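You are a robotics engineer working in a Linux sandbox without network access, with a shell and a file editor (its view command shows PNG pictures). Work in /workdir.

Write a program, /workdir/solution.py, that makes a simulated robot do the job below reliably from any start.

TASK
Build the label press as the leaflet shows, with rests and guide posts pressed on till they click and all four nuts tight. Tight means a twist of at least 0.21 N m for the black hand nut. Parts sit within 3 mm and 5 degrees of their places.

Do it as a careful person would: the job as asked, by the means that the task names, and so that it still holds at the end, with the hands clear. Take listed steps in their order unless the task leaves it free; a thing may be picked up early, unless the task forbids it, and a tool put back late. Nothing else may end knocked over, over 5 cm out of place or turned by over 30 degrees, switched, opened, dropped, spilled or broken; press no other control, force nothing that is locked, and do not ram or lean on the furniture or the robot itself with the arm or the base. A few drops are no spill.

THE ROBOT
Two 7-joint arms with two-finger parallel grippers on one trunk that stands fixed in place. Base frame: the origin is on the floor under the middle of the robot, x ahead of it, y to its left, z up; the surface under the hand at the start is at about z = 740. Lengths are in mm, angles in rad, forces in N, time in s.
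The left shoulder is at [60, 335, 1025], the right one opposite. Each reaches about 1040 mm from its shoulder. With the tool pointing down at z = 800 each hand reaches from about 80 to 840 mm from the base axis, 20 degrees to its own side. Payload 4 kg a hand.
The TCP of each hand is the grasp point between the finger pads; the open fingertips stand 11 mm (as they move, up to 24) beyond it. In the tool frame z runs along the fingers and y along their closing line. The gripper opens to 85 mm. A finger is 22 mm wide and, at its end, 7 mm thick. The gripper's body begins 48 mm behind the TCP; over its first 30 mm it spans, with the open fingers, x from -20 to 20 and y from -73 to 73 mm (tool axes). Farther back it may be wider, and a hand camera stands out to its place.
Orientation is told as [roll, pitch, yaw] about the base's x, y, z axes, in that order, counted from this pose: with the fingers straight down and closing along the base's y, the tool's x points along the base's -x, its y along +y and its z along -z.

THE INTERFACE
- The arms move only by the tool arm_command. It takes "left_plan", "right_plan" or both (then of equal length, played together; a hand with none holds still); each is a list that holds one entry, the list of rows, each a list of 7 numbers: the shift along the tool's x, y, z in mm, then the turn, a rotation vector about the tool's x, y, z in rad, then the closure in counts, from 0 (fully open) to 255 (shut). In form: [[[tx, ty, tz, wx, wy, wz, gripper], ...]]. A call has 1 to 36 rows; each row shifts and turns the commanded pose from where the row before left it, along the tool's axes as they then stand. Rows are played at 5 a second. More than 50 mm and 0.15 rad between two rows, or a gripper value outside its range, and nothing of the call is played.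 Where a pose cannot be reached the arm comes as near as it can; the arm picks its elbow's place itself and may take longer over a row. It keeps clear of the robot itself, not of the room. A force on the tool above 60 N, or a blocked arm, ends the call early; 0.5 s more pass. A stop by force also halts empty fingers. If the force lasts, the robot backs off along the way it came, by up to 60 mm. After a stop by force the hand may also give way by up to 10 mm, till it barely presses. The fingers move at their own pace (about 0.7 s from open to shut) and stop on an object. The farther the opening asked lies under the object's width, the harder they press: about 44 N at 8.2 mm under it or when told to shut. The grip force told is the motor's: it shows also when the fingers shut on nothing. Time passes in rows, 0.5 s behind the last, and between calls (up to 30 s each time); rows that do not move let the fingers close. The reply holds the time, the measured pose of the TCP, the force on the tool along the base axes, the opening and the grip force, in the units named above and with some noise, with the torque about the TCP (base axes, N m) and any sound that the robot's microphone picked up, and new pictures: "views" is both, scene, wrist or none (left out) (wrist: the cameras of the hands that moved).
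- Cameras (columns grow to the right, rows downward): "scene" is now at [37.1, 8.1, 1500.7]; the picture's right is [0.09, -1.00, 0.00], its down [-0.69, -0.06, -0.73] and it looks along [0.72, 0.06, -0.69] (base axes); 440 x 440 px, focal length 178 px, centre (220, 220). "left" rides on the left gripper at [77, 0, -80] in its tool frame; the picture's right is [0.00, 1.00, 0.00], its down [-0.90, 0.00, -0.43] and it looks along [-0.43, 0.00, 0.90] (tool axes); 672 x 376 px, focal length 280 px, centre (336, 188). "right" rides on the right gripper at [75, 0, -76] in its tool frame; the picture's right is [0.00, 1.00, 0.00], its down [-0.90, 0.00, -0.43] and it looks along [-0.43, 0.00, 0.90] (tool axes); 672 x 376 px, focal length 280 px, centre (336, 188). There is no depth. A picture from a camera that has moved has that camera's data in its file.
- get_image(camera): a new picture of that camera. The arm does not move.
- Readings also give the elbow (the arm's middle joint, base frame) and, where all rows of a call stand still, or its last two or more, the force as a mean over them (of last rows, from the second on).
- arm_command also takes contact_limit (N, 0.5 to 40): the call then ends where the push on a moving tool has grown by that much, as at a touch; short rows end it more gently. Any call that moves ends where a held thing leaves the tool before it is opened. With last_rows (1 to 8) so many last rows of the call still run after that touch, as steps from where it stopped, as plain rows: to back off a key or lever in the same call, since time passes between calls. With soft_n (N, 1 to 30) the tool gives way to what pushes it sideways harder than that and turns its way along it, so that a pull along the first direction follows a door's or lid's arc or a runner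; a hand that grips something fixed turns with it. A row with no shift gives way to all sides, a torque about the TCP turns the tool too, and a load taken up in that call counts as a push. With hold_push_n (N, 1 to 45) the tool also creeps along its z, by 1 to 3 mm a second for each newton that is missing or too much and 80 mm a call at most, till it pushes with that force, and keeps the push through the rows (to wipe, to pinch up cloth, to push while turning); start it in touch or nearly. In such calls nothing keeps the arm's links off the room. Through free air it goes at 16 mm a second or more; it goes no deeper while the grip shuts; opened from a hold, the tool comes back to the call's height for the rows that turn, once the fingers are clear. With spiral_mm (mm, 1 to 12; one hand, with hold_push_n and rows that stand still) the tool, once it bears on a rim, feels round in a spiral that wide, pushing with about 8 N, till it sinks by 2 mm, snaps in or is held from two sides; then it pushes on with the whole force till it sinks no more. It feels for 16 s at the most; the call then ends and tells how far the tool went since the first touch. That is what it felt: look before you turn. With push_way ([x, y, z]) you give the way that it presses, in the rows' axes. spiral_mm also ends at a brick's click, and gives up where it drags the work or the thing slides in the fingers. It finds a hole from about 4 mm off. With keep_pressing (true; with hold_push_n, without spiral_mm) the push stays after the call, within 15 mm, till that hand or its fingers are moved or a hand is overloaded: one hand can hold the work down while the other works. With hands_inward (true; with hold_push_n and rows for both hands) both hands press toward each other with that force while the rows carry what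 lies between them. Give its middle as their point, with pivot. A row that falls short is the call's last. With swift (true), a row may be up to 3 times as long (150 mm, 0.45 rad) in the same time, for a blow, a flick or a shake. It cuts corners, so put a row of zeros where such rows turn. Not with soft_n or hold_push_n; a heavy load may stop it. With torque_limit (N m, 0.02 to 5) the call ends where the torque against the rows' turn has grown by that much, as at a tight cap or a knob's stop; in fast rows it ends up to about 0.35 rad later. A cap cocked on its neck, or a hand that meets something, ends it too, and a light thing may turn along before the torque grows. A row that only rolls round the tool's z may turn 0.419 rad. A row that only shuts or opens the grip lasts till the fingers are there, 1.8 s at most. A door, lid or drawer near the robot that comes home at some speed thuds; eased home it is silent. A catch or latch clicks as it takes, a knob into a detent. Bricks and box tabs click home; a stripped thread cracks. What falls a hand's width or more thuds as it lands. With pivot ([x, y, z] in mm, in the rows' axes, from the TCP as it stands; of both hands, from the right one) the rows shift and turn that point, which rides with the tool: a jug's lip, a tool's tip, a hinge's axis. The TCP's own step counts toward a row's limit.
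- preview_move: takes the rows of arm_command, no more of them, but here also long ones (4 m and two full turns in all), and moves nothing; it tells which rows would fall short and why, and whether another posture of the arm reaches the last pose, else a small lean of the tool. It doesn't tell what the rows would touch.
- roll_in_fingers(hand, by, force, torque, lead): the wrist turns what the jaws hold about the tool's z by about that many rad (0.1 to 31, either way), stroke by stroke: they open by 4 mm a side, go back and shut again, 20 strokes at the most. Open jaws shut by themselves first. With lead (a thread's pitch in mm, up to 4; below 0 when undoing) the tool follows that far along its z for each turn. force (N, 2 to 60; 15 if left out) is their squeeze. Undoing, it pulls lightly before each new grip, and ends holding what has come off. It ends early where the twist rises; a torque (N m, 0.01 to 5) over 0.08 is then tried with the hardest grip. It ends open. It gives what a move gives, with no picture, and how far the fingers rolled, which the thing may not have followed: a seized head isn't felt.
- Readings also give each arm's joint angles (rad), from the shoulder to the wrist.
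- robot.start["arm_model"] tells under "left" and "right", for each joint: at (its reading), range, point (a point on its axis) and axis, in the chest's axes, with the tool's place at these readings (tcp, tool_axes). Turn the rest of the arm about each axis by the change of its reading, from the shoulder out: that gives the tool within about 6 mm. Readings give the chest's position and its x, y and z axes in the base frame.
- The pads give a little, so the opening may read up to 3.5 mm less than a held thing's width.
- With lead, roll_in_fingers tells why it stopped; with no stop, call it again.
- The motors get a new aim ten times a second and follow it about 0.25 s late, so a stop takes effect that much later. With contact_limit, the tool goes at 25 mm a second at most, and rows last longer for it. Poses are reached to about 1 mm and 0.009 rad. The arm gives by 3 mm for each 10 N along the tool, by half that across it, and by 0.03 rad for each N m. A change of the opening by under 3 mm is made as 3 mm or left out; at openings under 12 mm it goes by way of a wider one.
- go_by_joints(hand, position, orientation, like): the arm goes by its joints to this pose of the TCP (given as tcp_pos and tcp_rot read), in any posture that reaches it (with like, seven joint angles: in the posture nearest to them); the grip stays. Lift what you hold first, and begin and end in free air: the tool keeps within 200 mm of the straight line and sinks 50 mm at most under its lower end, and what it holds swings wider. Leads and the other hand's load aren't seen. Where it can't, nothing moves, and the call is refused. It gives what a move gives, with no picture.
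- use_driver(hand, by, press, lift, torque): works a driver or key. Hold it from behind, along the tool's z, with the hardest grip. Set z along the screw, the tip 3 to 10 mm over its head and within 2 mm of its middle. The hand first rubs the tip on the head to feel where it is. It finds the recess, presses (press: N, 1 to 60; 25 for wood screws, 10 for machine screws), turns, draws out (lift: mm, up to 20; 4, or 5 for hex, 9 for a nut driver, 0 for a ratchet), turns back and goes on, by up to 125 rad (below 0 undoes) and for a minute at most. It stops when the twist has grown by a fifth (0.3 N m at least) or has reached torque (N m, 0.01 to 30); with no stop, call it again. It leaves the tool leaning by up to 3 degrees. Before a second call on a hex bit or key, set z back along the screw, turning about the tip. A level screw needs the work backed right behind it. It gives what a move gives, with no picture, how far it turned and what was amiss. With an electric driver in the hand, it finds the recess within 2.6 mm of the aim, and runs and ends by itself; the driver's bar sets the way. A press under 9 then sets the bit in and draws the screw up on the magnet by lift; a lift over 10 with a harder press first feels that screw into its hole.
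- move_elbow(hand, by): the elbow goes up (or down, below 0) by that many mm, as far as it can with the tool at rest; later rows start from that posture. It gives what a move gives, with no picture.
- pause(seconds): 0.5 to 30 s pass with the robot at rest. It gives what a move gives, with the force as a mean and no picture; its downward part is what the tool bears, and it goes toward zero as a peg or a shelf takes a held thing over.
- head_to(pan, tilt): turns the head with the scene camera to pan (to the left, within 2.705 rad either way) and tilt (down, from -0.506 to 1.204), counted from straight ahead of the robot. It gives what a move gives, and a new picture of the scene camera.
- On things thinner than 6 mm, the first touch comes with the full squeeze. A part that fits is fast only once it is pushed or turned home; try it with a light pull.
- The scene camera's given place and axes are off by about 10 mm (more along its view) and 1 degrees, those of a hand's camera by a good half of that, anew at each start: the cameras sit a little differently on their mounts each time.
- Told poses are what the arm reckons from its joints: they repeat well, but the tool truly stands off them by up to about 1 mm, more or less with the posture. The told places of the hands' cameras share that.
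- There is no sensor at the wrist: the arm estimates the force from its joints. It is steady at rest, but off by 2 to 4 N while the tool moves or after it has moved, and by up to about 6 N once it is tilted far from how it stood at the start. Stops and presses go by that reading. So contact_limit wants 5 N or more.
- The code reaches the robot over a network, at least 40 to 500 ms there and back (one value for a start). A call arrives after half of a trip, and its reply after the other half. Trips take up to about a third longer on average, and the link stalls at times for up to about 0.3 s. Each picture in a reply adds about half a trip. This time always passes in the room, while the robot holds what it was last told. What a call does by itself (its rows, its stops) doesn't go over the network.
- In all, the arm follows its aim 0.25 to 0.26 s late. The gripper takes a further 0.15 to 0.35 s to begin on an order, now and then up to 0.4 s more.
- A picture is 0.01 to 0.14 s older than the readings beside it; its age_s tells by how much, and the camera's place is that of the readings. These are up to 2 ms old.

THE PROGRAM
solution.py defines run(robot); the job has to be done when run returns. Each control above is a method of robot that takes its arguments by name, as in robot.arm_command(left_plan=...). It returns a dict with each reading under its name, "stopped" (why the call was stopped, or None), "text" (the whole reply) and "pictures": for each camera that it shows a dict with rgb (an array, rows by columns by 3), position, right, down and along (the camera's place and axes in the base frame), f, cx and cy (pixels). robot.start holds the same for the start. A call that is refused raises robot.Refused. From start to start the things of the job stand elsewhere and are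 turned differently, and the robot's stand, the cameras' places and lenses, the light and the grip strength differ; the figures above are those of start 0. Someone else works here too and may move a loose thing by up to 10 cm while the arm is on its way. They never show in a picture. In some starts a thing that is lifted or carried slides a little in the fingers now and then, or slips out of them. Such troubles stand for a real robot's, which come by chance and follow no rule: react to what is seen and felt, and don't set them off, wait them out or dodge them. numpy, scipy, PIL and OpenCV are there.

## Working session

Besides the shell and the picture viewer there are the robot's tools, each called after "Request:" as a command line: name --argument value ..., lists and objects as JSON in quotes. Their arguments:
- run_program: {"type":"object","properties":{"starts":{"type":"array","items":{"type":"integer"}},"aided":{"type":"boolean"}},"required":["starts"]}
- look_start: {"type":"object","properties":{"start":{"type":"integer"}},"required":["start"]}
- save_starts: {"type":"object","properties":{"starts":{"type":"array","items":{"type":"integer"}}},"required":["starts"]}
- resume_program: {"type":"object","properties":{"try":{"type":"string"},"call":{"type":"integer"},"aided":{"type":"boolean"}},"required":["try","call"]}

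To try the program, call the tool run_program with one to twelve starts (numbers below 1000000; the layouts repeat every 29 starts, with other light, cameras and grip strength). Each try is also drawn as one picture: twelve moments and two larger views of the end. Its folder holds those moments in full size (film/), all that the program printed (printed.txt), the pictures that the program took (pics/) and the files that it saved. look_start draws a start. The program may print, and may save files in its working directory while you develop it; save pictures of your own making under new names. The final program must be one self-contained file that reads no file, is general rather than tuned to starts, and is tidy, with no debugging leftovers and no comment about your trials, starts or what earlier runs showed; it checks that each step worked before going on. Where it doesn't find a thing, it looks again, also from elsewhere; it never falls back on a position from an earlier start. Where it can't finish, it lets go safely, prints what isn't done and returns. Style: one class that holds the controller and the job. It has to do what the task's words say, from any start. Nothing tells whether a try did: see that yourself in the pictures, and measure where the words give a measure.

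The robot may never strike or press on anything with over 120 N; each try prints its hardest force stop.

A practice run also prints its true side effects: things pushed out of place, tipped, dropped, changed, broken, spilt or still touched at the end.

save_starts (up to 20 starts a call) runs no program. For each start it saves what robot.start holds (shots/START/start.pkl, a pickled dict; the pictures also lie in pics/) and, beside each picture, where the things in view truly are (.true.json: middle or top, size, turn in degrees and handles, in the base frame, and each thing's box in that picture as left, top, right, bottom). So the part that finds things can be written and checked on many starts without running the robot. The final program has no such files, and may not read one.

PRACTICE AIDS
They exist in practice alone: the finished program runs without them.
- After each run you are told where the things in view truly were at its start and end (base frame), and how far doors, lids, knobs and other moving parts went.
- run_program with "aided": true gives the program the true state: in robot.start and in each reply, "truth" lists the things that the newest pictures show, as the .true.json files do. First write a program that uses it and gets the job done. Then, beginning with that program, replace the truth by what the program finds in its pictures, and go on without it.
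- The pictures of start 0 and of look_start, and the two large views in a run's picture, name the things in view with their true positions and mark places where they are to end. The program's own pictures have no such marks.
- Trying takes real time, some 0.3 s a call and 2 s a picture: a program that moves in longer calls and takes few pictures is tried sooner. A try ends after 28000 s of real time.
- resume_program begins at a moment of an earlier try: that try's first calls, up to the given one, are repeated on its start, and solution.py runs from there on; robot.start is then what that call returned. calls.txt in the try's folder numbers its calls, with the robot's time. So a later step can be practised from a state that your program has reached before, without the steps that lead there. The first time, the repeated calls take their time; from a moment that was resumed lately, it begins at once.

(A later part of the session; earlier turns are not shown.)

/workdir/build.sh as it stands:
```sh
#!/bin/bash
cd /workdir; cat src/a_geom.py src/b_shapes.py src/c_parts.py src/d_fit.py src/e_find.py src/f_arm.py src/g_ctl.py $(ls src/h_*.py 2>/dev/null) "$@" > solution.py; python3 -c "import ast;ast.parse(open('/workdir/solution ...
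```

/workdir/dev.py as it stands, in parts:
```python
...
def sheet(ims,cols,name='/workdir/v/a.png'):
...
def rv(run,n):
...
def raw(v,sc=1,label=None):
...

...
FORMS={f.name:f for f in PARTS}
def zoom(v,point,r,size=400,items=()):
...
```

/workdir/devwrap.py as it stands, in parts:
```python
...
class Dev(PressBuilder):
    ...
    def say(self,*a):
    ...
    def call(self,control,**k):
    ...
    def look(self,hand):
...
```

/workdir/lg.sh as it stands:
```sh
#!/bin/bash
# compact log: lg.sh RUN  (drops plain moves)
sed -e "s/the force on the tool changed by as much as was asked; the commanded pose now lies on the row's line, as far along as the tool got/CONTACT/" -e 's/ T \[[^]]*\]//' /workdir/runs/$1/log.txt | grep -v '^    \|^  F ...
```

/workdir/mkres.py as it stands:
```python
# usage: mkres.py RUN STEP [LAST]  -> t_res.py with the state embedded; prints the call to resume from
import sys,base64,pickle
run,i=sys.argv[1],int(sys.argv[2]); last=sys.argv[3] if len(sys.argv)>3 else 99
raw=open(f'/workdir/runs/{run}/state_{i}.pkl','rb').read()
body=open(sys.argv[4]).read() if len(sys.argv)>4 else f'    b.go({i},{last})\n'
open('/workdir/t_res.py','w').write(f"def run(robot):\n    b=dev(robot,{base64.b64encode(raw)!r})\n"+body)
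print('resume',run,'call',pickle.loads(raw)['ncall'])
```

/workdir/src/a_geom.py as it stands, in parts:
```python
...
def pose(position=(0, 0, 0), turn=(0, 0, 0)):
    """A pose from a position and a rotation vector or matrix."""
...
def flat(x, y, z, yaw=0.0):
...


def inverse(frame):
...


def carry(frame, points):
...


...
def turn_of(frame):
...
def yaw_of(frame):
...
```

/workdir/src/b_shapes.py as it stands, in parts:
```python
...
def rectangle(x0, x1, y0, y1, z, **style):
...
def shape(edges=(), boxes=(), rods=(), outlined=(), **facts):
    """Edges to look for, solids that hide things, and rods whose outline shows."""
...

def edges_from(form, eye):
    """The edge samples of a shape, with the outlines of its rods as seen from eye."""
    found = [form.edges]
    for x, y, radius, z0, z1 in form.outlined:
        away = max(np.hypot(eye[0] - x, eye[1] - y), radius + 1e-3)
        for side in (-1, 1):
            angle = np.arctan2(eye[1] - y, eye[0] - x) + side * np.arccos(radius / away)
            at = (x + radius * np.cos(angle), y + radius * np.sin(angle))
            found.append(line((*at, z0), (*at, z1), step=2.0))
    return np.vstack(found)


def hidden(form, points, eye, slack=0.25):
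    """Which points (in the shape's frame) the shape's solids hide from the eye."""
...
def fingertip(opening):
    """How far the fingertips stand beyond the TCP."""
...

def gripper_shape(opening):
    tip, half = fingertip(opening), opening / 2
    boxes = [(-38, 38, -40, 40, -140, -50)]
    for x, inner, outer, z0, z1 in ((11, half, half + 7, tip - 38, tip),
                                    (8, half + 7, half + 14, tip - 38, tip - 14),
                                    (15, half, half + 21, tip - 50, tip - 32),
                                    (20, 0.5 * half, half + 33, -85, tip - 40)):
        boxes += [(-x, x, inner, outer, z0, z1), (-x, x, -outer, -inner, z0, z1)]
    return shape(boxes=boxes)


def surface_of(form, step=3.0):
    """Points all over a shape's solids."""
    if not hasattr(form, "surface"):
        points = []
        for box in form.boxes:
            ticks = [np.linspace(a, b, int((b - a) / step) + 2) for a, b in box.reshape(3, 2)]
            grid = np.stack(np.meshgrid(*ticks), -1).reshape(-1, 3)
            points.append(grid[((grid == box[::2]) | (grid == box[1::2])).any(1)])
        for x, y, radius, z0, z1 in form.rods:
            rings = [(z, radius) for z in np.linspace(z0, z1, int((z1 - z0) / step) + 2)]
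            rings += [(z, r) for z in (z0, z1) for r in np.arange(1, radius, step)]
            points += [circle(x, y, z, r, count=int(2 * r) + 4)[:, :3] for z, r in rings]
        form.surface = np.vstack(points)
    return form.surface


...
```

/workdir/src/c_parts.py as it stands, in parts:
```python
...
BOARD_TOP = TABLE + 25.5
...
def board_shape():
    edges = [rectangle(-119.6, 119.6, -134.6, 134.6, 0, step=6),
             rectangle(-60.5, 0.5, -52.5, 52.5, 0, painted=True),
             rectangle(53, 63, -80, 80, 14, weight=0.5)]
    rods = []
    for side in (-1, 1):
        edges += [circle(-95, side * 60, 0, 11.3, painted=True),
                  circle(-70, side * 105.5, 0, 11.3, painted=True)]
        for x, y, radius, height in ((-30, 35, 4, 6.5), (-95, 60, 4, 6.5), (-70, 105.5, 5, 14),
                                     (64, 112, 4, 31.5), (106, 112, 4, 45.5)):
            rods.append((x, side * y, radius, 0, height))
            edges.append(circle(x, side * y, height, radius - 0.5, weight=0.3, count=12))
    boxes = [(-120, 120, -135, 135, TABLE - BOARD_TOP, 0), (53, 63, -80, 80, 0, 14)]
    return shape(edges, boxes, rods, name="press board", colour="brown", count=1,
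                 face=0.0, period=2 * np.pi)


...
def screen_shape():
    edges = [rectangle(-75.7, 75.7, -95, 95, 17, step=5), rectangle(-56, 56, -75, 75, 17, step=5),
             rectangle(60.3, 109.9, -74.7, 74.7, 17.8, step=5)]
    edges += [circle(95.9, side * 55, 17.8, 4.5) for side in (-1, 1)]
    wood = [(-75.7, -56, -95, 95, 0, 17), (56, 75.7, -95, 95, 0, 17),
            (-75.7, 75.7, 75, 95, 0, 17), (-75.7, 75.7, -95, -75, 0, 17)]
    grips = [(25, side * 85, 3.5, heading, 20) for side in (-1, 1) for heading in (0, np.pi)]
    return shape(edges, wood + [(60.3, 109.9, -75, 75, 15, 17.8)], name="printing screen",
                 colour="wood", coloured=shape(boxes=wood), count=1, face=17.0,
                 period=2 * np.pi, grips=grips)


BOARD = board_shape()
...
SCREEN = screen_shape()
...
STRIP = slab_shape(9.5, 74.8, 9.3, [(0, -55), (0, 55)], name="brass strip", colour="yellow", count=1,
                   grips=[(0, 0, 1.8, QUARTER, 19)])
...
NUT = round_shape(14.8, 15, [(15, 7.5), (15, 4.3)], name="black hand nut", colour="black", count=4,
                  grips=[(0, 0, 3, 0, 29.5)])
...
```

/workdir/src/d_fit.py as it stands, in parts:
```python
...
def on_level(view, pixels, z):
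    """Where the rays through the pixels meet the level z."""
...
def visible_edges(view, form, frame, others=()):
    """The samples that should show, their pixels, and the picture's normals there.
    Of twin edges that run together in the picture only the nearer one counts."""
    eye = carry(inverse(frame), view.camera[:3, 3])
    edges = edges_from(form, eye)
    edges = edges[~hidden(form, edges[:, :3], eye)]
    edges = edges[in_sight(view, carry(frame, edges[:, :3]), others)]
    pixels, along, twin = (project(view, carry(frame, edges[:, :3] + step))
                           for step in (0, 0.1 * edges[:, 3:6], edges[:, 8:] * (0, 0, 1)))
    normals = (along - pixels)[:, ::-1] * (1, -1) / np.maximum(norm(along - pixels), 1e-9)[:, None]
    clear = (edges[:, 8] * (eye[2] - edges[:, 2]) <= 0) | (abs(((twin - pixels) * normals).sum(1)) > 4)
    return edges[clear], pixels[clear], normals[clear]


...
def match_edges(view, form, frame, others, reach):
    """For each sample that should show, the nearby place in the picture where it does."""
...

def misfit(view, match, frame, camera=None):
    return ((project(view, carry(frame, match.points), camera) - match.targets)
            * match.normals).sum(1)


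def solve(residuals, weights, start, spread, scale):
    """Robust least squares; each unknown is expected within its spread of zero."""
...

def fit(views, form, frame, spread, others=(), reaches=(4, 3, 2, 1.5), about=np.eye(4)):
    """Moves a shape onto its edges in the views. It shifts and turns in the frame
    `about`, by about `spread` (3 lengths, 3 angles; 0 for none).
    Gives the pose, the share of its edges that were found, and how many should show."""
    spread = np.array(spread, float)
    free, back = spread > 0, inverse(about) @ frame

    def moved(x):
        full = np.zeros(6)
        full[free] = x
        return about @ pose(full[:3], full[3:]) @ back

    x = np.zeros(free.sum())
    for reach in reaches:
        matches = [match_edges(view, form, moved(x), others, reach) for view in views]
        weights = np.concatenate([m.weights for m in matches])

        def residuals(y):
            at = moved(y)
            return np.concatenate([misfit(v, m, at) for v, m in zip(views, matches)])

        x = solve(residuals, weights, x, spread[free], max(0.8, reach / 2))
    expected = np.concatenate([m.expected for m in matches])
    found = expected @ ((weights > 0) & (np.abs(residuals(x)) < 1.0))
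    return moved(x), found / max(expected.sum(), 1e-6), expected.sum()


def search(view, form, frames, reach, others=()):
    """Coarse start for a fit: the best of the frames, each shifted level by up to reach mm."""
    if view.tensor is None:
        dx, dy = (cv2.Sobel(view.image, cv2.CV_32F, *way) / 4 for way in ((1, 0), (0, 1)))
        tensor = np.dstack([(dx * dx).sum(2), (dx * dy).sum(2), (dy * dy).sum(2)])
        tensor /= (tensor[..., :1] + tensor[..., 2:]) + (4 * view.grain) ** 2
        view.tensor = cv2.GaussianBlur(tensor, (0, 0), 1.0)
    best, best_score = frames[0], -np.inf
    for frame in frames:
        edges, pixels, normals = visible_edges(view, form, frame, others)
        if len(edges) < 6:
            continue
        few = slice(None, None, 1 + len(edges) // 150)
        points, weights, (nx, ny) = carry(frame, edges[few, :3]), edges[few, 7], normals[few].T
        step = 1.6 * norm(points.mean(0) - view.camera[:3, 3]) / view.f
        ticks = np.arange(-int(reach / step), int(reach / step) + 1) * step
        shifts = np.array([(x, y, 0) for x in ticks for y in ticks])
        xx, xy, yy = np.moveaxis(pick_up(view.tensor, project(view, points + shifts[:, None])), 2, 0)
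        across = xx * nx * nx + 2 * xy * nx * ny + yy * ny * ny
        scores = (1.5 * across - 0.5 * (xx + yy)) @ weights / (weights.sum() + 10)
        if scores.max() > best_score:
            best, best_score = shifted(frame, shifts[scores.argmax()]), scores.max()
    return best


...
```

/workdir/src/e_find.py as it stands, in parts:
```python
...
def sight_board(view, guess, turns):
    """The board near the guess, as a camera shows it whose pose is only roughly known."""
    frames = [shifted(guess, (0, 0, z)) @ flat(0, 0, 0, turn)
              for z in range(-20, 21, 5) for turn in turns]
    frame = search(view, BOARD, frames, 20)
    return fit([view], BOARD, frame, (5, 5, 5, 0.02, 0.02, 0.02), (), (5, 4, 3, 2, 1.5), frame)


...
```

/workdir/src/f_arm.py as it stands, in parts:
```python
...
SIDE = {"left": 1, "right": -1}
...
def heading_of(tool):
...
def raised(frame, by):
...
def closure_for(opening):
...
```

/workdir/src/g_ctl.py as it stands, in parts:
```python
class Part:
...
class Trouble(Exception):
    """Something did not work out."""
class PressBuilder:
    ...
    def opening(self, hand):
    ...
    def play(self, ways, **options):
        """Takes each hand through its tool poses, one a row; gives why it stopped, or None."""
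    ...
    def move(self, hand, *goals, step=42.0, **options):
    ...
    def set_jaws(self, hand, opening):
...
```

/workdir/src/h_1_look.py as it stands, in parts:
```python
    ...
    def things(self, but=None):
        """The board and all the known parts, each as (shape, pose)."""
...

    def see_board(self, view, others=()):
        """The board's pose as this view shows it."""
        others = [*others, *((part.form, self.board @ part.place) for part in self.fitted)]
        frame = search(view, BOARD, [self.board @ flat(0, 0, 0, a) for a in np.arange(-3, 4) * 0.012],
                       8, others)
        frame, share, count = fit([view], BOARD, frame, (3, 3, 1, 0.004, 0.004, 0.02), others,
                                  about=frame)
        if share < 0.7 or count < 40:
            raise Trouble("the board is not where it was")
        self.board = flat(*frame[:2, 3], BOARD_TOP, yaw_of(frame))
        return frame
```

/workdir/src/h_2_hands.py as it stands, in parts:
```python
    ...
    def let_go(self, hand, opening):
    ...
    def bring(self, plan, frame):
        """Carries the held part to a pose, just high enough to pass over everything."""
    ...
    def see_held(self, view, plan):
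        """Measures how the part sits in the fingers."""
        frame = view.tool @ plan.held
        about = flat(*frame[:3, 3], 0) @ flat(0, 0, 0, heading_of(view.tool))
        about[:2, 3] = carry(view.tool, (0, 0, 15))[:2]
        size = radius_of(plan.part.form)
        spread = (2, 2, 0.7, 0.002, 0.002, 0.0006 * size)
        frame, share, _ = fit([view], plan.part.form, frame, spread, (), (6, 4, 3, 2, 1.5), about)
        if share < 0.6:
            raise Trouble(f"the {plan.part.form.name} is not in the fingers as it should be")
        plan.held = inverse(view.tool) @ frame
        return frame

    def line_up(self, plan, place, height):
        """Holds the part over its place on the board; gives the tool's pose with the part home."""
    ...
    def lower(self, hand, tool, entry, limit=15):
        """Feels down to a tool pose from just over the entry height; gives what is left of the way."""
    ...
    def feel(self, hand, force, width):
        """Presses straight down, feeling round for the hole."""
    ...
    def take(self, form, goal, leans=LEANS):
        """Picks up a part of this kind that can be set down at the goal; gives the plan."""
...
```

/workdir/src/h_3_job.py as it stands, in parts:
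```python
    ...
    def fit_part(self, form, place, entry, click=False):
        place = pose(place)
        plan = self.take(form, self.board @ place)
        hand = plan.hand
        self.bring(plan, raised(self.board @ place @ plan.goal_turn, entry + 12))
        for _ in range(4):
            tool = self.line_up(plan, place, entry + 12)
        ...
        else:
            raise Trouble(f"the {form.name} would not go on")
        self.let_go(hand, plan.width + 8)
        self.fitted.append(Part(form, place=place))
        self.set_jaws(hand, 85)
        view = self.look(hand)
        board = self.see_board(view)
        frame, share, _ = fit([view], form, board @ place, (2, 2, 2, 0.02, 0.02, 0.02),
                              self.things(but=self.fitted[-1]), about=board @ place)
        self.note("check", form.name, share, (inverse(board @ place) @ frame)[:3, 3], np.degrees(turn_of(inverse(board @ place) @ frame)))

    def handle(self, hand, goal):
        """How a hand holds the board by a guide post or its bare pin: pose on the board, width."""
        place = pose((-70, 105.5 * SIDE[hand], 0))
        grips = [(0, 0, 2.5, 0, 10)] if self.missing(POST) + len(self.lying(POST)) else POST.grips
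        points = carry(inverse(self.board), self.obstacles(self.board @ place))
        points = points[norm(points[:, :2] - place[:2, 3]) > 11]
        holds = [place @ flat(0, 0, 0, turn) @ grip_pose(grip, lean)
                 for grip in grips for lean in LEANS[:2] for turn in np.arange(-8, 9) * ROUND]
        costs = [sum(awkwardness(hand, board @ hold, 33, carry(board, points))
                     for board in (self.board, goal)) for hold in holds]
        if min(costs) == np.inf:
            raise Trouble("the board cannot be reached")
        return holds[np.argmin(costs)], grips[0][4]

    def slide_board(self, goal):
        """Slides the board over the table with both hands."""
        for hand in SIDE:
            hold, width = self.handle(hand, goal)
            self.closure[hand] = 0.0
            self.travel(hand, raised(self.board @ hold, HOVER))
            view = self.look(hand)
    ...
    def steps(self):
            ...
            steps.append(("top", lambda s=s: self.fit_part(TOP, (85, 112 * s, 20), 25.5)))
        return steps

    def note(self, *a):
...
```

View /workdir/v/a.png

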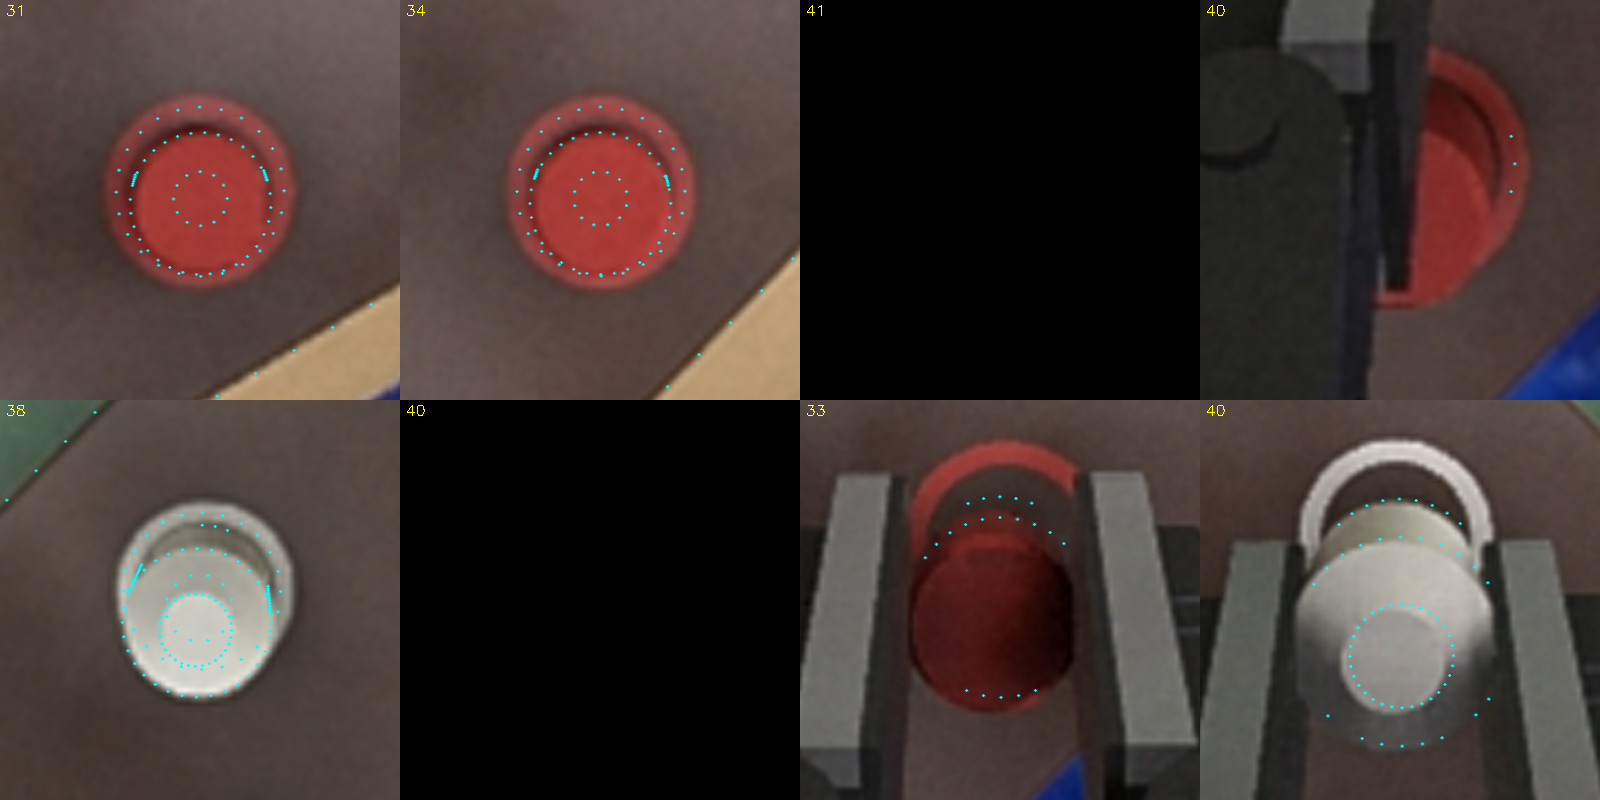

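```bash
cd /workdir && cat > m13.py <<'EOF'
from dev import *
ims=[]
for run,n in (('010_start0',53),('010_start0',50),('010_start0',51),('009_start0',25)):
    v=rv(run,n); im=raw(v)
    px=np.stack(np.meshgrid(np.arange(672),np.arange(376)),-1).reshape(-1,2)
    P=on_level(v,px,700.); h=hidden(gripper_shape(v.opening),carry(inverse(v.tool),P),carry(inverse(v.tool),v.camera[:3,3]),-1.2).reshape(376,672).astype(np.uint8)
    im[cv2.morphologyEx(h,cv2.MORPH_GRADIENT,np.ones((2,2)))>0]=(0,255,255); ims.append(im)
sheet(ims,2)
EOF
python3 m13.py
```

```text
(no output)
```

View /workdir/v/a.png

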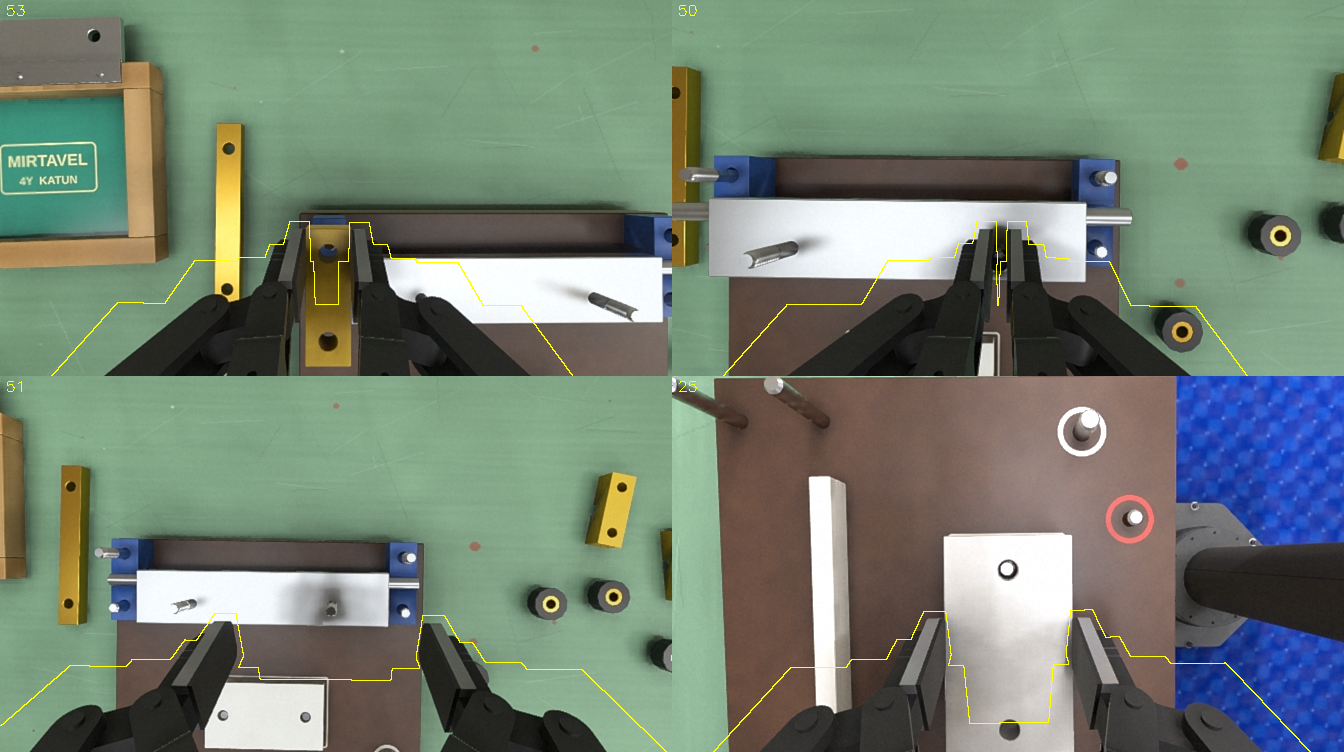

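```bash
cd /workdir && python3 - <<'EOF'
p='src/b_shapes.py'; s=open(p).read()
a=s.index('def gripper_shape'); b=s.index('def surface_of')
s=s[:a]+'''def gripper_shape(opening):
    tip, half = fingertip(opening), opening / 2
    boxes = [(-36, 36, -40, 40, -140, -80)]
    for x, inner, outer, z0, z1 in ((11, half, half + 7, tip - 38, tip),
                                    (8, half + 7, half + 12, tip - 44, tip - 18),
                                    (10, half + 1, half + 18, tip - 52, tip - 36),
                                    (14, half + 6, half + 29, tip - 62, tip - 49),
                                    (20, half, min(half + 40, 73), -80, tip - 60)):
        boxes += [(-x, x, inner, outer, z0, z1), (-x, x, -outer, -inner, z0, z1)]
    return shape(boxes=boxes)


'''+s[b:]
open(p,'w').write(s)
EOF
python3 m13.py
```

```text
(no output)
```

View /workdir/v/a.png

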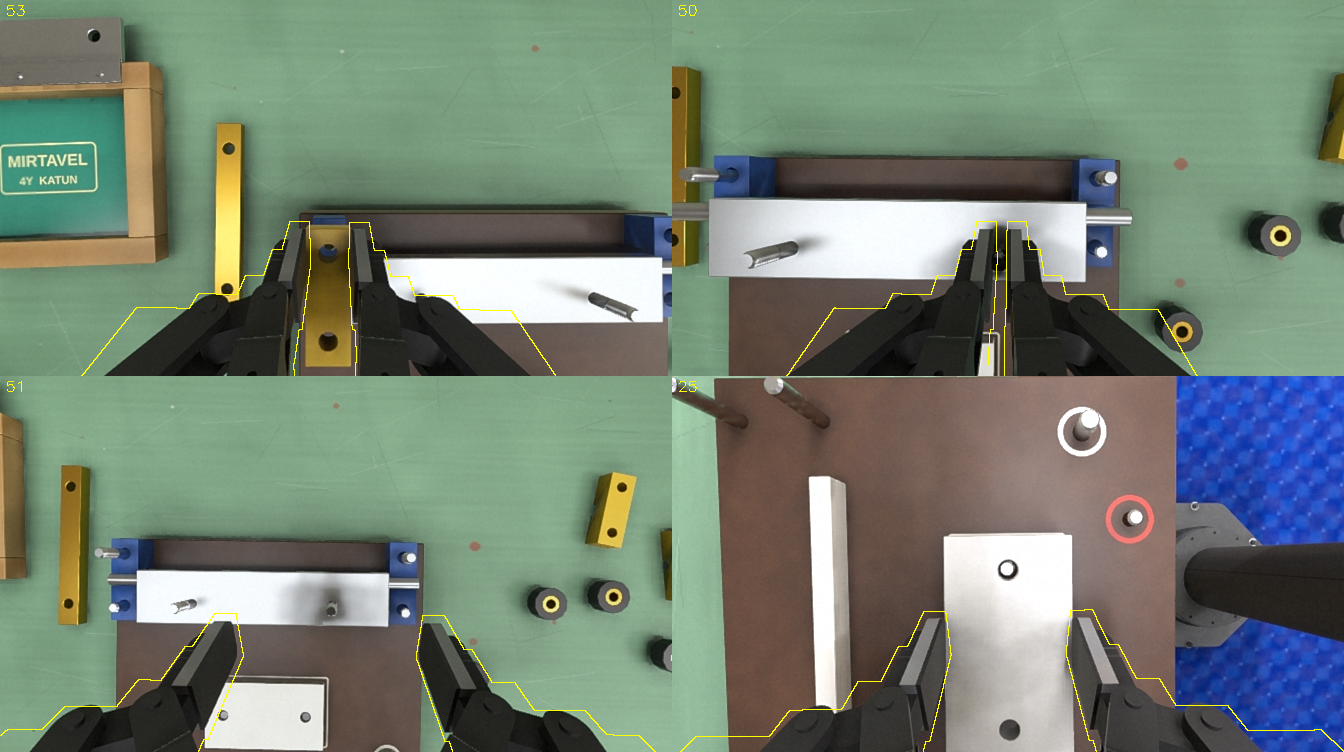

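```bash
cd /workdir && python3 - <<'EOF'
p='src/b_shapes.py'; s=open(p).read()
s=s.replace('''def edges_from(''','''def merged(members):
    """One shape from (shape, shift) members."""
    def moved(rods, by):
        return np.reshape(rods, (-1, 5)) + (by[0], by[1], 0, by[2], by[2])

    return shape([form.edges + (*by, 0, 0, 0, 0, 0, 0) for form, by in members],
                 np.vstack([form.boxes + np.repeat(by, 2) for form, by in members]),
                 np.vstack([moved(form.rods, by) for form, by in members]),
                 np.vstack([moved(form.outlined, by) for form, by in members]))


def edges_from(''')
open(p,'w').write(s)
p='src/c_parts.py'; s=open(p).read()
s=s.replace('''    edges = [rectangle(-119.6, 119.6, -134.6, 134.6, 0, step=6),
''','''    edges = [rectangle(-119.6, 119.6, -134.6, 134.6, 0, wall=-25.5, step=6),
             rectangle(-119.6, 119.6, -134.6, 134.6, -25.5, weight=0.5, wall=25.5, step=6),
''')
s=s.replace("wood + [(60.3, 109.9, -75, 75, 15, 17.8)]","wood + [(60.3, 109.9, -75, 75, 15, 17.8), (-56, 56, -75, 75, -0.2, 0.4)]")
open(p,'w').write(s)
p='src/d_fit.py'; s=open(p).read()
s=s.replace('''    clear = (edges[:, 8] * (eye[2] - edges[:, 2]) <= 0) | (abs(((twin - pixels) * normals).sum(1)) > 4)
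    return edges[clear], pixels[clear], normals[clear]
''','''    apart = abs(((twin - pixels) * normals).sum(1))
    edges[(apart > 1) & (apart < 4), 7] *= 0.3
    clear = (edges[:, 8] * (eye[2] - edges[:, 2]) <= 0) | (apart > 4)
    return edges[clear], pixels[clear], normals[clear]
''')
a=s.index('def fit('); b=s.index('def search(')
s=s[:a]+'''def fit(view, form, frame, spread, others=(), reaches=(4, 3, 2, 1.5), about=None):
    """Moves a shape onto its edges in the view. It shifts and turns in the frame `about`
    (else its own) by about `spread`: three lengths, three angles.
    Gives the pose, the share of its edges that were found, and how many should show."""
    about = frame if about is None else about
    back, x = inverse(about) @ frame, np.zeros(6)

    def moved(x):
        return about @ pose(x[:3], x[3:]) @ back

    for reach in reaches:
        match = match_edges(view, form, moved(x), others, reach)
        x = solve(lambda x: misfit(view, match, moved(x)), match.weights, x,
                  np.maximum(spread, 1e-4), max(0.8, reach / 2))
    found = match.expected @ ((match.weights > 0) & (np.abs(misfit(view, match, moved(x))) < 1.0))
    return moved(x), found / max(match.expected.sum(), 1e-6), match.expected.sum()


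'''+s[b:]
open(p,'w').write(s)
p='src/e_find.py'; s=open(p).read()
s=s.replace("fit([view], ","fit(view, ").replace("(), (5, 4, 3, 2, 1.5), frame)","(), (5, 4, 3, 2, 1.5))")
open(p,'w').write(s)
p='src/h_2_hands.py'; s=open(p).read()
s=s.replace("fit([view], ","fit(view, ")
open(p,'w').write(s)
p='src/h_1_look.py'; s=open(p).read()
a=s.index('    def see_board')
s=s[:a]+'''    def see_board(self, view, others=()):
        """The board's pose as this view shows it, with all that is fitted to it."""
        press = merged([(BOARD, np.zeros(3))] + [(part.form, part.place[:3, 3]) for part in self.fitted])
        spread = (3, 3, 1, 0.004, 0.004, 0.02)
        frame, share, count = fit(view, press, self.board, spread, others, (6, 4, 3, 2, 1.5))
        if share < 0.75:
            turned = [self.board @ flat(0, 0, 0, turn) for turn in np.arange(-4, 5) * 0.012]
            frame, share, count = fit(view, press, search(view, press, turned, 12, others), spread, others)
        self.note("  board share", share, count)
        if share < 0.65 or count < 40:
            raise Trouble("the board is not where it was")
        self.board = flat(*frame[:2, 3], BOARD_TOP, yaw_of(frame))
        return frame

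'''
open(p,'w').write(s)
p='src/h_3_job.py'; s=open(p).read()
a=s.index("        self.let_go(hand, plan.width + 8)"); b=s.index('    def handle(')
s=s[:a]+'''        self.let_go(hand, plan.width + 8)
        self.check(hand, form, place)

    def check(self, hand, form, place):
        self.set_jaws(hand, 85)
        view = self.look(hand)
        board = self.see_board(view, [(form, self.board @ place)])
        frame, share, _ = fit(view, form, board @ place, (2, 2, 2, 0.02, 0.02, 0.02), self.things())
        self.fitted.append(Part(form, place=place))
        self.note("check", form.name, share, (inverse(board @ place) @ frame)[:3, 3], np.degrees(turn_of(inverse(board @ place) @ frame)))

    def screw_on(self, place, entry):
        place = pose(place)
        plan = self.take(NUT, self.board @ raised(place, entry), (0.0,))
        hand = plan.hand
        self.bring(plan, raised(self.board @ place @ plan.goal_turn, entry + 12))
        tool = self.line_up(plan, place, entry + 12)
        self.lower(hand, raised(tool, entry - 4), 4, 8)
        for _ in range(8):
            self.call("roll_in_fingers", hand=hand, by=6.28, lead=1.25, torque=0.3)
            self.note("rolled; left", self.tool(hand)[2, 3] - tool[2, 3])
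            self.aim[hand] = self.tool(hand)
            self.look(hand)
            if self.reading["stopped"]:
                break
        self.let_go(hand, plan.width + 8)
        self.check(hand, NUT, place)

'''+s[b:]
s=s.replace('''        return steps
''','''        for s in (-1, 1):
            steps.append(("nut", lambda s=s: self.screw_on((106, 112 * s, 34), 11.5)))
        steps.append(("screen", lambda: self.fit_part(SCREEN, (-27.9, 0, 10), 25)))
        steps.append(("strip", lambda: self.fit_part(STRIP, (68, 0, 27.5), 22.5)))
        for s in (-1, 1):
            steps.append(("nut", lambda s=s: self.screw_on((68, 55 * s, 37), 13)))
        return steps
''')
open(p,'w').write(s)
EOF
sed -i 's/\[:400\])/[:700])/' devwrap.py
python3 mkres.py 010_start0 11 13 && ./build.sh devwrap.py t_res.py
```

```text
resume 010_start0 call 194
```

Request:
resume_program --try "010_start0" --call 194

```text
start 0: the program ran to its end; ended at 754 s after 53 calls; force stops 0; side effects: none; picture: runs/011_start0/film.png
truly, at the start (base frame, mm): press board middle [798.0, -9.0, 776.0], turned -87.0 degrees; white platen middle [570.0, 260.0, 745.0], turned -80.0 degrees; hinge bar middle [847.0, -337.0, 759.0], turned -88.0 degrees; printing screen middle [776.0, 325.0, 750.0], turned -88.0 degrees; brass strip middle [595.0, -4.0, 745.0], turned -66.0 degrees; blue bearing block middle [738.0, -208.0, 750.0], turned -88.0 degrees; yellow bearing top middle [764.0, -330.0, 747.0], turned -100.0 degrees; blue bearing block middle [751.0, -278.0, 750.0], turned -84.0 degrees; yellow bearing top middle [715.0, -399.0, 747.0], turned -83.0 degrees; red rubber rest middle [568.0, 344.0, 746.0], turned -73.0 degrees; red rubber rest middle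 [618.0, 365.0, 746.0], turned -102.0 degrees; white guide post middle [591.0, 153.0, 755.0], turned -108.0 degrees; white guide post middle [552.0, -130.0, 755.0], turned -68.0 degrees; black hand nut middle [606.0, -203.0, 748.0], turned -77.0 degrees; black hand nut middle [677.0, -271.0, 748.0], turned -92.0 degrees; black hand nut middle [685.0, -327.0, 748.0], turned -108.0 degrees
truly, at the end (base frame, mm): press board middle [608.0, -19.0, 776.0], turned -89.0 degrees; white platen middle [578.0, -18.0, 771.0], turned -89.0 degrees; hinge bar middle [679.0, -19.0, 799.0], turned -89.0 degrees; printing screen middle [776.0, 325.0, 750.0], turned -88.0 degrees; brass strip middle [720.0, 175.0, 745.0], turned 0.0 degrees; blue bearing block middle [691.0, 95.0, 776.0], turned -89.0 degrees; yellow bearing top middle [691.0, 94.0, 793.0], turned -89.0 degrees; blue bearing block middle [694.0, -130.0, 776.0], turned -90.0 degrees; yellow bearing top middle [693.0, -130.0, 793.0], turned 90.0 degrees; red rubber rest middle [512.0, 41.0, 772.0], turned -103.0 degrees; red rubber rest middle [513.0, -79.0, 772.0], turned -148.0 degrees; white guide post middle [539.0, -125.0, 781.0], turned -121.0 degrees; white guide post middle [537.0, 86.0, 781.0], turned -35.0 degrees; black hand nut middle [606.0, -203.0, 748.0], turned -77.0 degrees; black hand nut middle [677.0, -271.0, 748.0], turned -92.0 degrees; black hand nut middle [715.0, -130.0, 808.0], turned -111.0 degrees
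done; calls 247 t 753.00
```

```bash
cd /workdir; ./lg.sh 011_start0 | awk '/===|pick |held|board|lower|felt|check|FAIL|stopped|roll/' | cut -c1-620 | head -120
```

```text
=== step 11 top after call 194 t 448.30
pick yellow bearing top <763.0 -328.1 739.8 | 0.0 0.0 169.5> right cost 13.96 w 22 38 hd -11 lean 25
  held <690.7 95.7 823.1 | 0.2 0.1 0.5> moved [ 0.39  0.56 -0.6 ] [-0.   -0.02  0.01]
  board share 0.82 177.00
  board <605.6 -16.8 766.7 | -0.0 -0.2 0.8>
  lowered: left -1.11 off [ 0.77 -0.84]
  board share 0.72 334.00
  board <605.1 -17.0 765.1 | 0.0 -0.4 0.6>
check yellow bearing top 0.93 [ 0.86 -0.32 -0.64] [ 0.1  -0.07 -0.  ]
=== step 12 top after call 207 t 476.60
pick yellow bearing top <714.3 -396.6 739.9 | 0.0 0.0 6.3> right cost 12.52 w 66 82 hd -84 lean 25
  held <690.4 -127.1 821.0 | -0.2 -0.1 0.1> moved [ 0.55  0.47 -0.75] [-0.   -0.01 -0.44]
  board share 0.84 671.50
  board <606.7 -16.9 765.2 | -0.1 -0.2 0.3>
  lowered: left -0.59 off [-0.13  0.01]
  board share 0.77 709.30
  board <605.5 -17.0 763.8 | 0.0 -0.1 0.4>
check yellow bearing top 0.94 [0.7  0.13 0.33] [-0.04  0.04 -0.05]
=== step 13 nut after call 220 t 507.50
pick black hand nut <684.5 -325.3 739.9 | -0.0 -0.0 0.0> right cost 5.52 w 29.50 45.50 hd 0 lean 0
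  held <711.2 -127.6 823.6 | 0.3 -0.2 15.6> moved [-0.29  0.61 -0.4 ] [ 0.   -0.01 -0.  ]
  board share 0.69 593.20
  board <606.9 -16.8 765.6 | -0.1 -0.7 0.6>
  lowered: left -1.23 off [ 0.04 -0.55]
  #230 561.8 r roll_in_fingers [ 714.  -128.8  835.6] hd 16 err [ 0.1 -0.8  0.2] [ 0.5 -0.  -0.2] F [-0.5, 1.6, -1.9] op 43.9/0.2 fingers rolled: 6.283 strokes: 4
rolled; left 6.17
  #232 597.5 r roll_in_fingers [ 713.6 -128.9  835.8] hd 16 err [-0.4 -0.1  0.2] [-0.   0.3  0.3] F [-1.1, 0.2, -0.9] op 43.9/0.0 fingers rolled: 6.283 strokes: 4
rolled; left 6.37
  #234 632.4 r roll_in_fingers [ 714.1 -128.7  835.4] hd 16 err [ 0.5  0.2 -0.4] [ 0.  -0.1 -0.3] F [-0.7, 0.8, -1.0] op 43.9/0.1 fingers rolled: 6.283 strokes: 4
rolled; left 5.97
  #236 667.5 r roll_in_fingers [ 713.8 -128.8  835.5] hd 16 err [-0.3 -0.1  0.1] [-0.1 -0.1  0.1] F [-0.3, 0.8, -1.0] op 43.9/0.1 fingers rolled: 6.283 strokes: 4
rolled; left 6.07
  #238 701.4 r roll_in_fingers [ 714.  -128.9  834.1] hd 16 err [ 0.2 -0.1 -1.4] [0.6 0.5 0.5] F [0.2, 0.6, -1.7] op 43.9/0.1 fingers rolled: 6.283 strokes: 4
rolled; left 4.67
  #240 734.9 r roll_in_fingers [ 713.7 -129.4  833.5] hd 16 err [-0.3 -0.5 -0.6] [ 0.6  0.4 -0. ] F [-0.4, 0.0, -1.3] op 43.9/0.1 fingers rolled: 6.283 strokes: 4
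rolled; left 4.07
  #242 748.1 r roll_in_fingers [ 713.8 -129.2  833.5] hd -5 err [0.1 0.2 0. ] [ -0.3   0.9 -21.4] F [0.0, 1.0, -2.9] op 43.9/0.0 fingers rolled: 0.192 strokes: 2 stopped: the twist at the wrist rose to the torque asked for
rolled; left 4.07
  board share 0.78 895.50
  board <606.2 -17.0 764.6 | -0.2 -0.0 0.5>
check black hand nut 0.89 [-0.42  0.21 -1.67] [-0.02 -0.33 -0.  ]
```

```bash
cd /workdir && grep -n "#22[5-9]\|#24[2-4]" runs/011_start0/log.txt | cut -c1-330; cat > body.txt <<'EOF'
    h='right'; b.aim={x:b.tool(x) for x in SIDE}; b.closure[h]=closure_for(44)
    def twist():
        b.call('pause',seconds=1); return b.reading[h+'_torque'][2]
    b.move(h,raised(b.aim[h],-3),step=2)
    b.say('open',twist())
    b.set_jaws(h,20); b.say('shut',twist(),np.degrees(heading_of(b.tool(h))))
    for k in range(14):
        b.play({h:[b.aim[h]@flat(0,0,0,0.015)]*2})
        b.say(k,'aim %.2f is %.2f'%(np.degrees(heading_of(b.aim[h])),np.degrees(heading_of(b.tool(h)))),twist(),b.opening(h),'heard' in b.reading['text'])
        if abs(b.reading[h+'_torque'][2])>0.6: break
    b.set_jaws(h,44); b.say('open',twist())
    for t in (0.3,0.45,0.6,0.8,1.0,1.3):
        b.call('roll_in_fingers',hand=h,by=1.5,lead=1.25,torque=t)
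        b.say(t,[l for l in b.reading['text'].split('\n') if not l.startswith(('left_','right_','chest','head','time_s'))])
    b.look(h)
EOF
python3 mkres.py 011_start0 13 13 body.txt && ./build.sh devwrap.py t_res.py
```

```text
53:  #225 521.0 r 1 [ 684.  -325.7  767.9] hd 0 err [-0.2  0.2  0.7] [ 0.1 -0.1  0.4] F [1.2, 0.7, 0.3] T [-0.16, 0.14, 0.12] op 29.2/43.1 
55:  #226 524.9 r 16 [ 711.4 -128.1  852. ] hd 16 err [-0.5  0.1  1. ] [ 0.3 -0.1  0.3] F [-0.1, 0.8, -0.8] T [-0.05, -0.14, 0.12] op 29.2/43.5 
56:  #227 view 59 right
60:  #228 526.9 r 3 [ 712.9 -127.8  843.8] hd 16 err [-1.   0.2 -0.1] [-0.2 -0.2 -0. ] F [0.6, 2.2, -1.3] T [-0.33, 0.02, 0.15] op 29.2/43.1 
61:  #229 529.0 r 7 [ 713.9 -128.5  835.7] hd 16 err [ 0.  -0.5  0.3] [-0.3  0.3  0.1] F [-2.6, 0.5, -1.9] T [-0.26, -0.09, 0.11] op 29.2/43.6 
81:  #242 748.1 r roll_in_fingers [ 713.8 -129.2  833.5] hd -5 err [0.1 0.2 0. ] [ -0.3   0.9 -21.4] F [0.0, 1.0, -2.9] T [-0.21, 0.1, 0.01] op 43.9/0.0 fingers rolled: 0.192 strokes: 2 stopped: the twist at the wrist rose to the torque asked for
83:  #243 view 66 right
84:  #244 749.7 r 1 [ 713.7 -129.2  833.5] hd -5 err [-0.1  0.   0. ] [0. 0. 0.] F [0.0, 1.0, -2.9] T [-0.2, 0.1, 0.01] op 37.3/0.0 
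resume 011_start0 call 220
```

Request:
resume_program --try "011_start0" --call 242

```text
start 0: the program ran to its end; ended at 883 s after 41 calls; force stops 0; side effects: none; picture: runs/012_start0/film.png
truly, at the start (base frame, mm): press board middle [798.0, -9.0, 776.0], turned -87.0 degrees; white platen middle [570.0, 260.0, 745.0], turned -80.0 degrees; hinge bar middle [847.0, -337.0, 759.0], turned -88.0 degrees; printing screen middle [776.0, 325.0, 750.0], turned -88.0 degrees; brass strip middle [595.0, -4.0, 745.0], turned -66.0 degrees; blue bearing block middle [738.0, -208.0, 750.0], turned -88.0 degrees; yellow bearing top middle [764.0, -330.0, 747.0], turned -100.0 degrees; blue bearing block middle [751.0, -278.0, 750.0], turned -84.0 degrees; yellow bearing top middle [715.0, -399.0, 747.0], turned -83.0 degrees; red rubber rest middle [568.0, 344.0, 746.0], turned -73.0 degrees; red rubber rest middle [618.0, 365.0, 746.0], turned -102.0 degrees; white guide post middle [591.0, 153.0, 755.0], turned -108.0 degrees; white guide post middle [552.0, -130.0, 755.0], turned -68.0 degrees; black hand nut middle [606.0, -203.0, 748.0], turned -77.0 degrees; black hand nut middle [677.0, -271.0, 748.0], turned -92.0 degrees; black hand nut middle [685.0, -327.0, 748.0], turned -108.0 degrees
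truly, at the end (base frame, mm): press board middle [608.0, -19.0, 776.0], turned -90.0 degrees; white platen middle [578.0, -18.0, 771.0], turned -90.0 degrees; hinge bar middle [679.0, -19.0, 799.0], turned -89.0 degrees; printing screen middle [776.0, 325.0, 750.0], turned -88.0 degrees; brass strip middle [720.0, 175.0, 745.0], turned 0.0 degrees; blue bearing block middle [692.0, 95.0, 776.0], turned -89.0 degrees; yellow bearing top middle [691.0, 94.0, 793.0], turned -89.0 degrees; blue bearing block middle [694.0, -130.0, 776.0], turned -90.0 degrees; yellow bearing top middle [693.0, -130.0, 793.0], turned 90.0 degrees; red rubber rest middle [512.0, 41.0, 772.0], turned -103.0 degrees; red rubber rest middle [513.0, -79.0, 772.0], turned -148.0 degrees; white guide post middle [538.0, -125.0, 781.0], turned -121.0 degrees; white guide post middle [537.0, 86.0, 781.0], turned -35.0 degrees; black hand nut middle [606.0, -203.0, 748.0], turned -77.0 degrees; black hand nut middle [714.0, -130.0, 808.0], turned -131.0 degrees; black hand nut middle [631.0, -387.0, 748.0], turned -63.0 degrees
open 0.12
shut 0.08 -5.06
0 aim -5.92 is -5.23 0.15 29.20 False
1 aim -6.78 is -6.26 0.26 29.20 False
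2 aim -7.64 is -7.06 0.21 29.20 False
3 aim -8.50 is -7.75 0.16 29.20 False
4 aim -9.36 is -8.66 0.22 29.20 False
5 aim -10.22 is -9.35 0.21 29.20 False
6 aim -11.08 is -10.32 0.27 29.20 False
7 aim -11.94 is -11.02 0.22 29.20 False
8 aim -12.80 is -11.81 0.20 29.20 False
9 aim -13.65 is -12.73 0.22 29.20 False
10 aim -14.51 is -13.65 0.25 29.20 False
11 aim -15.37 is -14.39 0.23 29.20 False
12 aim -16.23 is -15.25 0.12 29.20 False
13 aim -17.09 is -16.11 0.18 29.20 False
open 0.11
0.30 ['fingers rolled: 0.017', 'strokes: 2', 'stopped: the twist at the wrist rose to the torque asked for']
0.45 ['fingers rolled: 0.017', 'strokes: 2', 'stopped: the twist at the wrist rose to the torque asked for']
0.60 ['fingers rolled: 0.017', 'strokes: 2', 'stopped: the twist at the wrist rose to the torque asked for']
0.80 ['fingers rolled: 1.501', 'strokes: 2']
1.00 ['fingers rolled: 1.501', 'strokes: 2']
1.30 ['fingers rolled: 1.501', 'strokes: 2']
```

```bash
cd /workdir && cat > m14.py <<'EOF'
from dev import *
ims=[]
for n in range(59,68):
    v=rv('011_start0',n)
    press=merged([(BOARD,np.zeros(3))]+[(FORMS[a],p[:3,3]) for a,p in v.fitted])
    P=pose((106,-112,34))
    B,q,c=fit(v,press,v.board,(3,3,1,.004,.004,.02),[(NUT,v.board@P@pose((0,0,5)))],(4,3,2,1.5))
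    best=max((fit(v,NUT,B@P@pose((0,0,z)),(.3,.3,3,.002,.002,0)) for z in range(0,26,3)),key=lambda r:r[1])
    print(n,round(q,2),B[:3,3],(inverse(B@P)@best[0])[:3,3],round(best[1],2),v.tool[2,3])
    if n in (59,60,63,66): ims.append(zoom(v,carry(B@P,(0,0,12)),95,500,items=[(press,B),(NUT,best[0])]))
sheet(ims[:3],3)
EOF
python3 m14.py
```

```text
59 0.65 [606.82 -16.8  765.45] [-0.23  0.32 25.03] 0.81 852.0
60 0.68 [607.55 -16.62 765.13] [-0.05 -0.31  5.22] 0.88 835.6
61 0.64 [606.99 -16.74 765.12] [-0.07 -0.31  4.36] 0.89 835.8
62 0.67 [607.24 -16.73 765.15] [-0.09 -0.32  2.93] 0.89 835.4
63 0.66 [607.28 -16.68 765.  ] [-0.08 -0.31  1.68] 0.85 835.5
64 0.66 [607.29 -16.51 764.88] [-0.05 -0.31  0.62] 0.88 834.1
65 0.67 [607.07 -16.64 765.08] [-0.03 -0.26 -0.58] 0.89 833.5
66 0.66 [605.28 -16.7  764.93] [-0.   -0.22 -0.01] 0.84 833.5
67 0.78 [606.25 -16.98 764.56] [ 0.05  0.04 -0.61] 0.89 908.6
```

View /workdir/v/a.png

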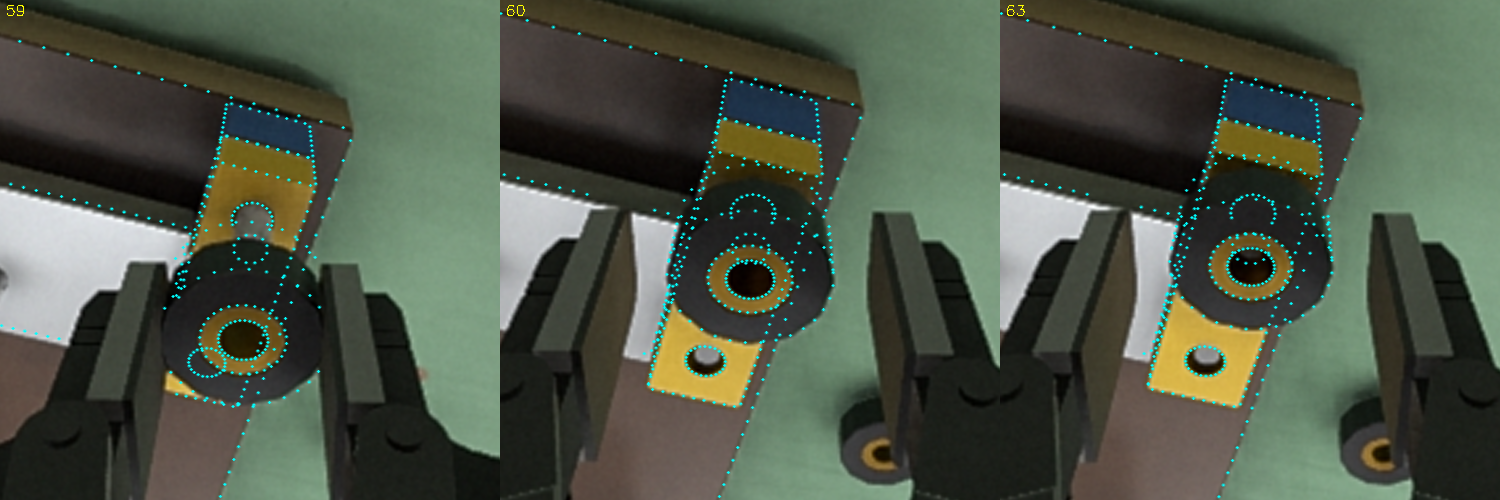

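```bash
cd /workdir && python3 - <<'EOF'
p='src/h_3_job.py'; s=open(p).read()
a=s.index("        tool = self.line_up(plan, place, entry + 12)\n        self.lower(hand, raised(tool, entry - 4), 4, 8)"); b=s.index("        self.let_go(hand, plan.width + 8)\n        self.check(hand, NUT, place)")
s=s[:a]+'''        tool = self.line_up(plan, place, entry + 12)
        left = self.lower(hand, raised(tool, entry - 7), 7, 7)
        if left > 5:
            self.feel(hand, 8, 3)
        for _ in range(4):
            stopped = self.call("roll_in_fingers", hand=hand, by=31, lead=1.25, torque=0.42)
            self.note("rolled; left", self.tool(hand)[2, 3] - tool[2, 3])
            self.aim[hand] = self.tool(hand)
            if stopped:
                break
'''+s[b:]
open(p,'w').write(s)
p='src/h_1_look.py'; s=open(p).read()
s=s.replace("if share < 0.75:","if share < 0.6:").replace("if share < 0.65 or count < 40:","if share < 0.5 or count < 40:")
open(p,'w').write(s)
EOF
python3 mkres.py 011_start0 14 && ./build.sh devwrap.py t_res.py
```

```text
resume 011_start0 call 247
```

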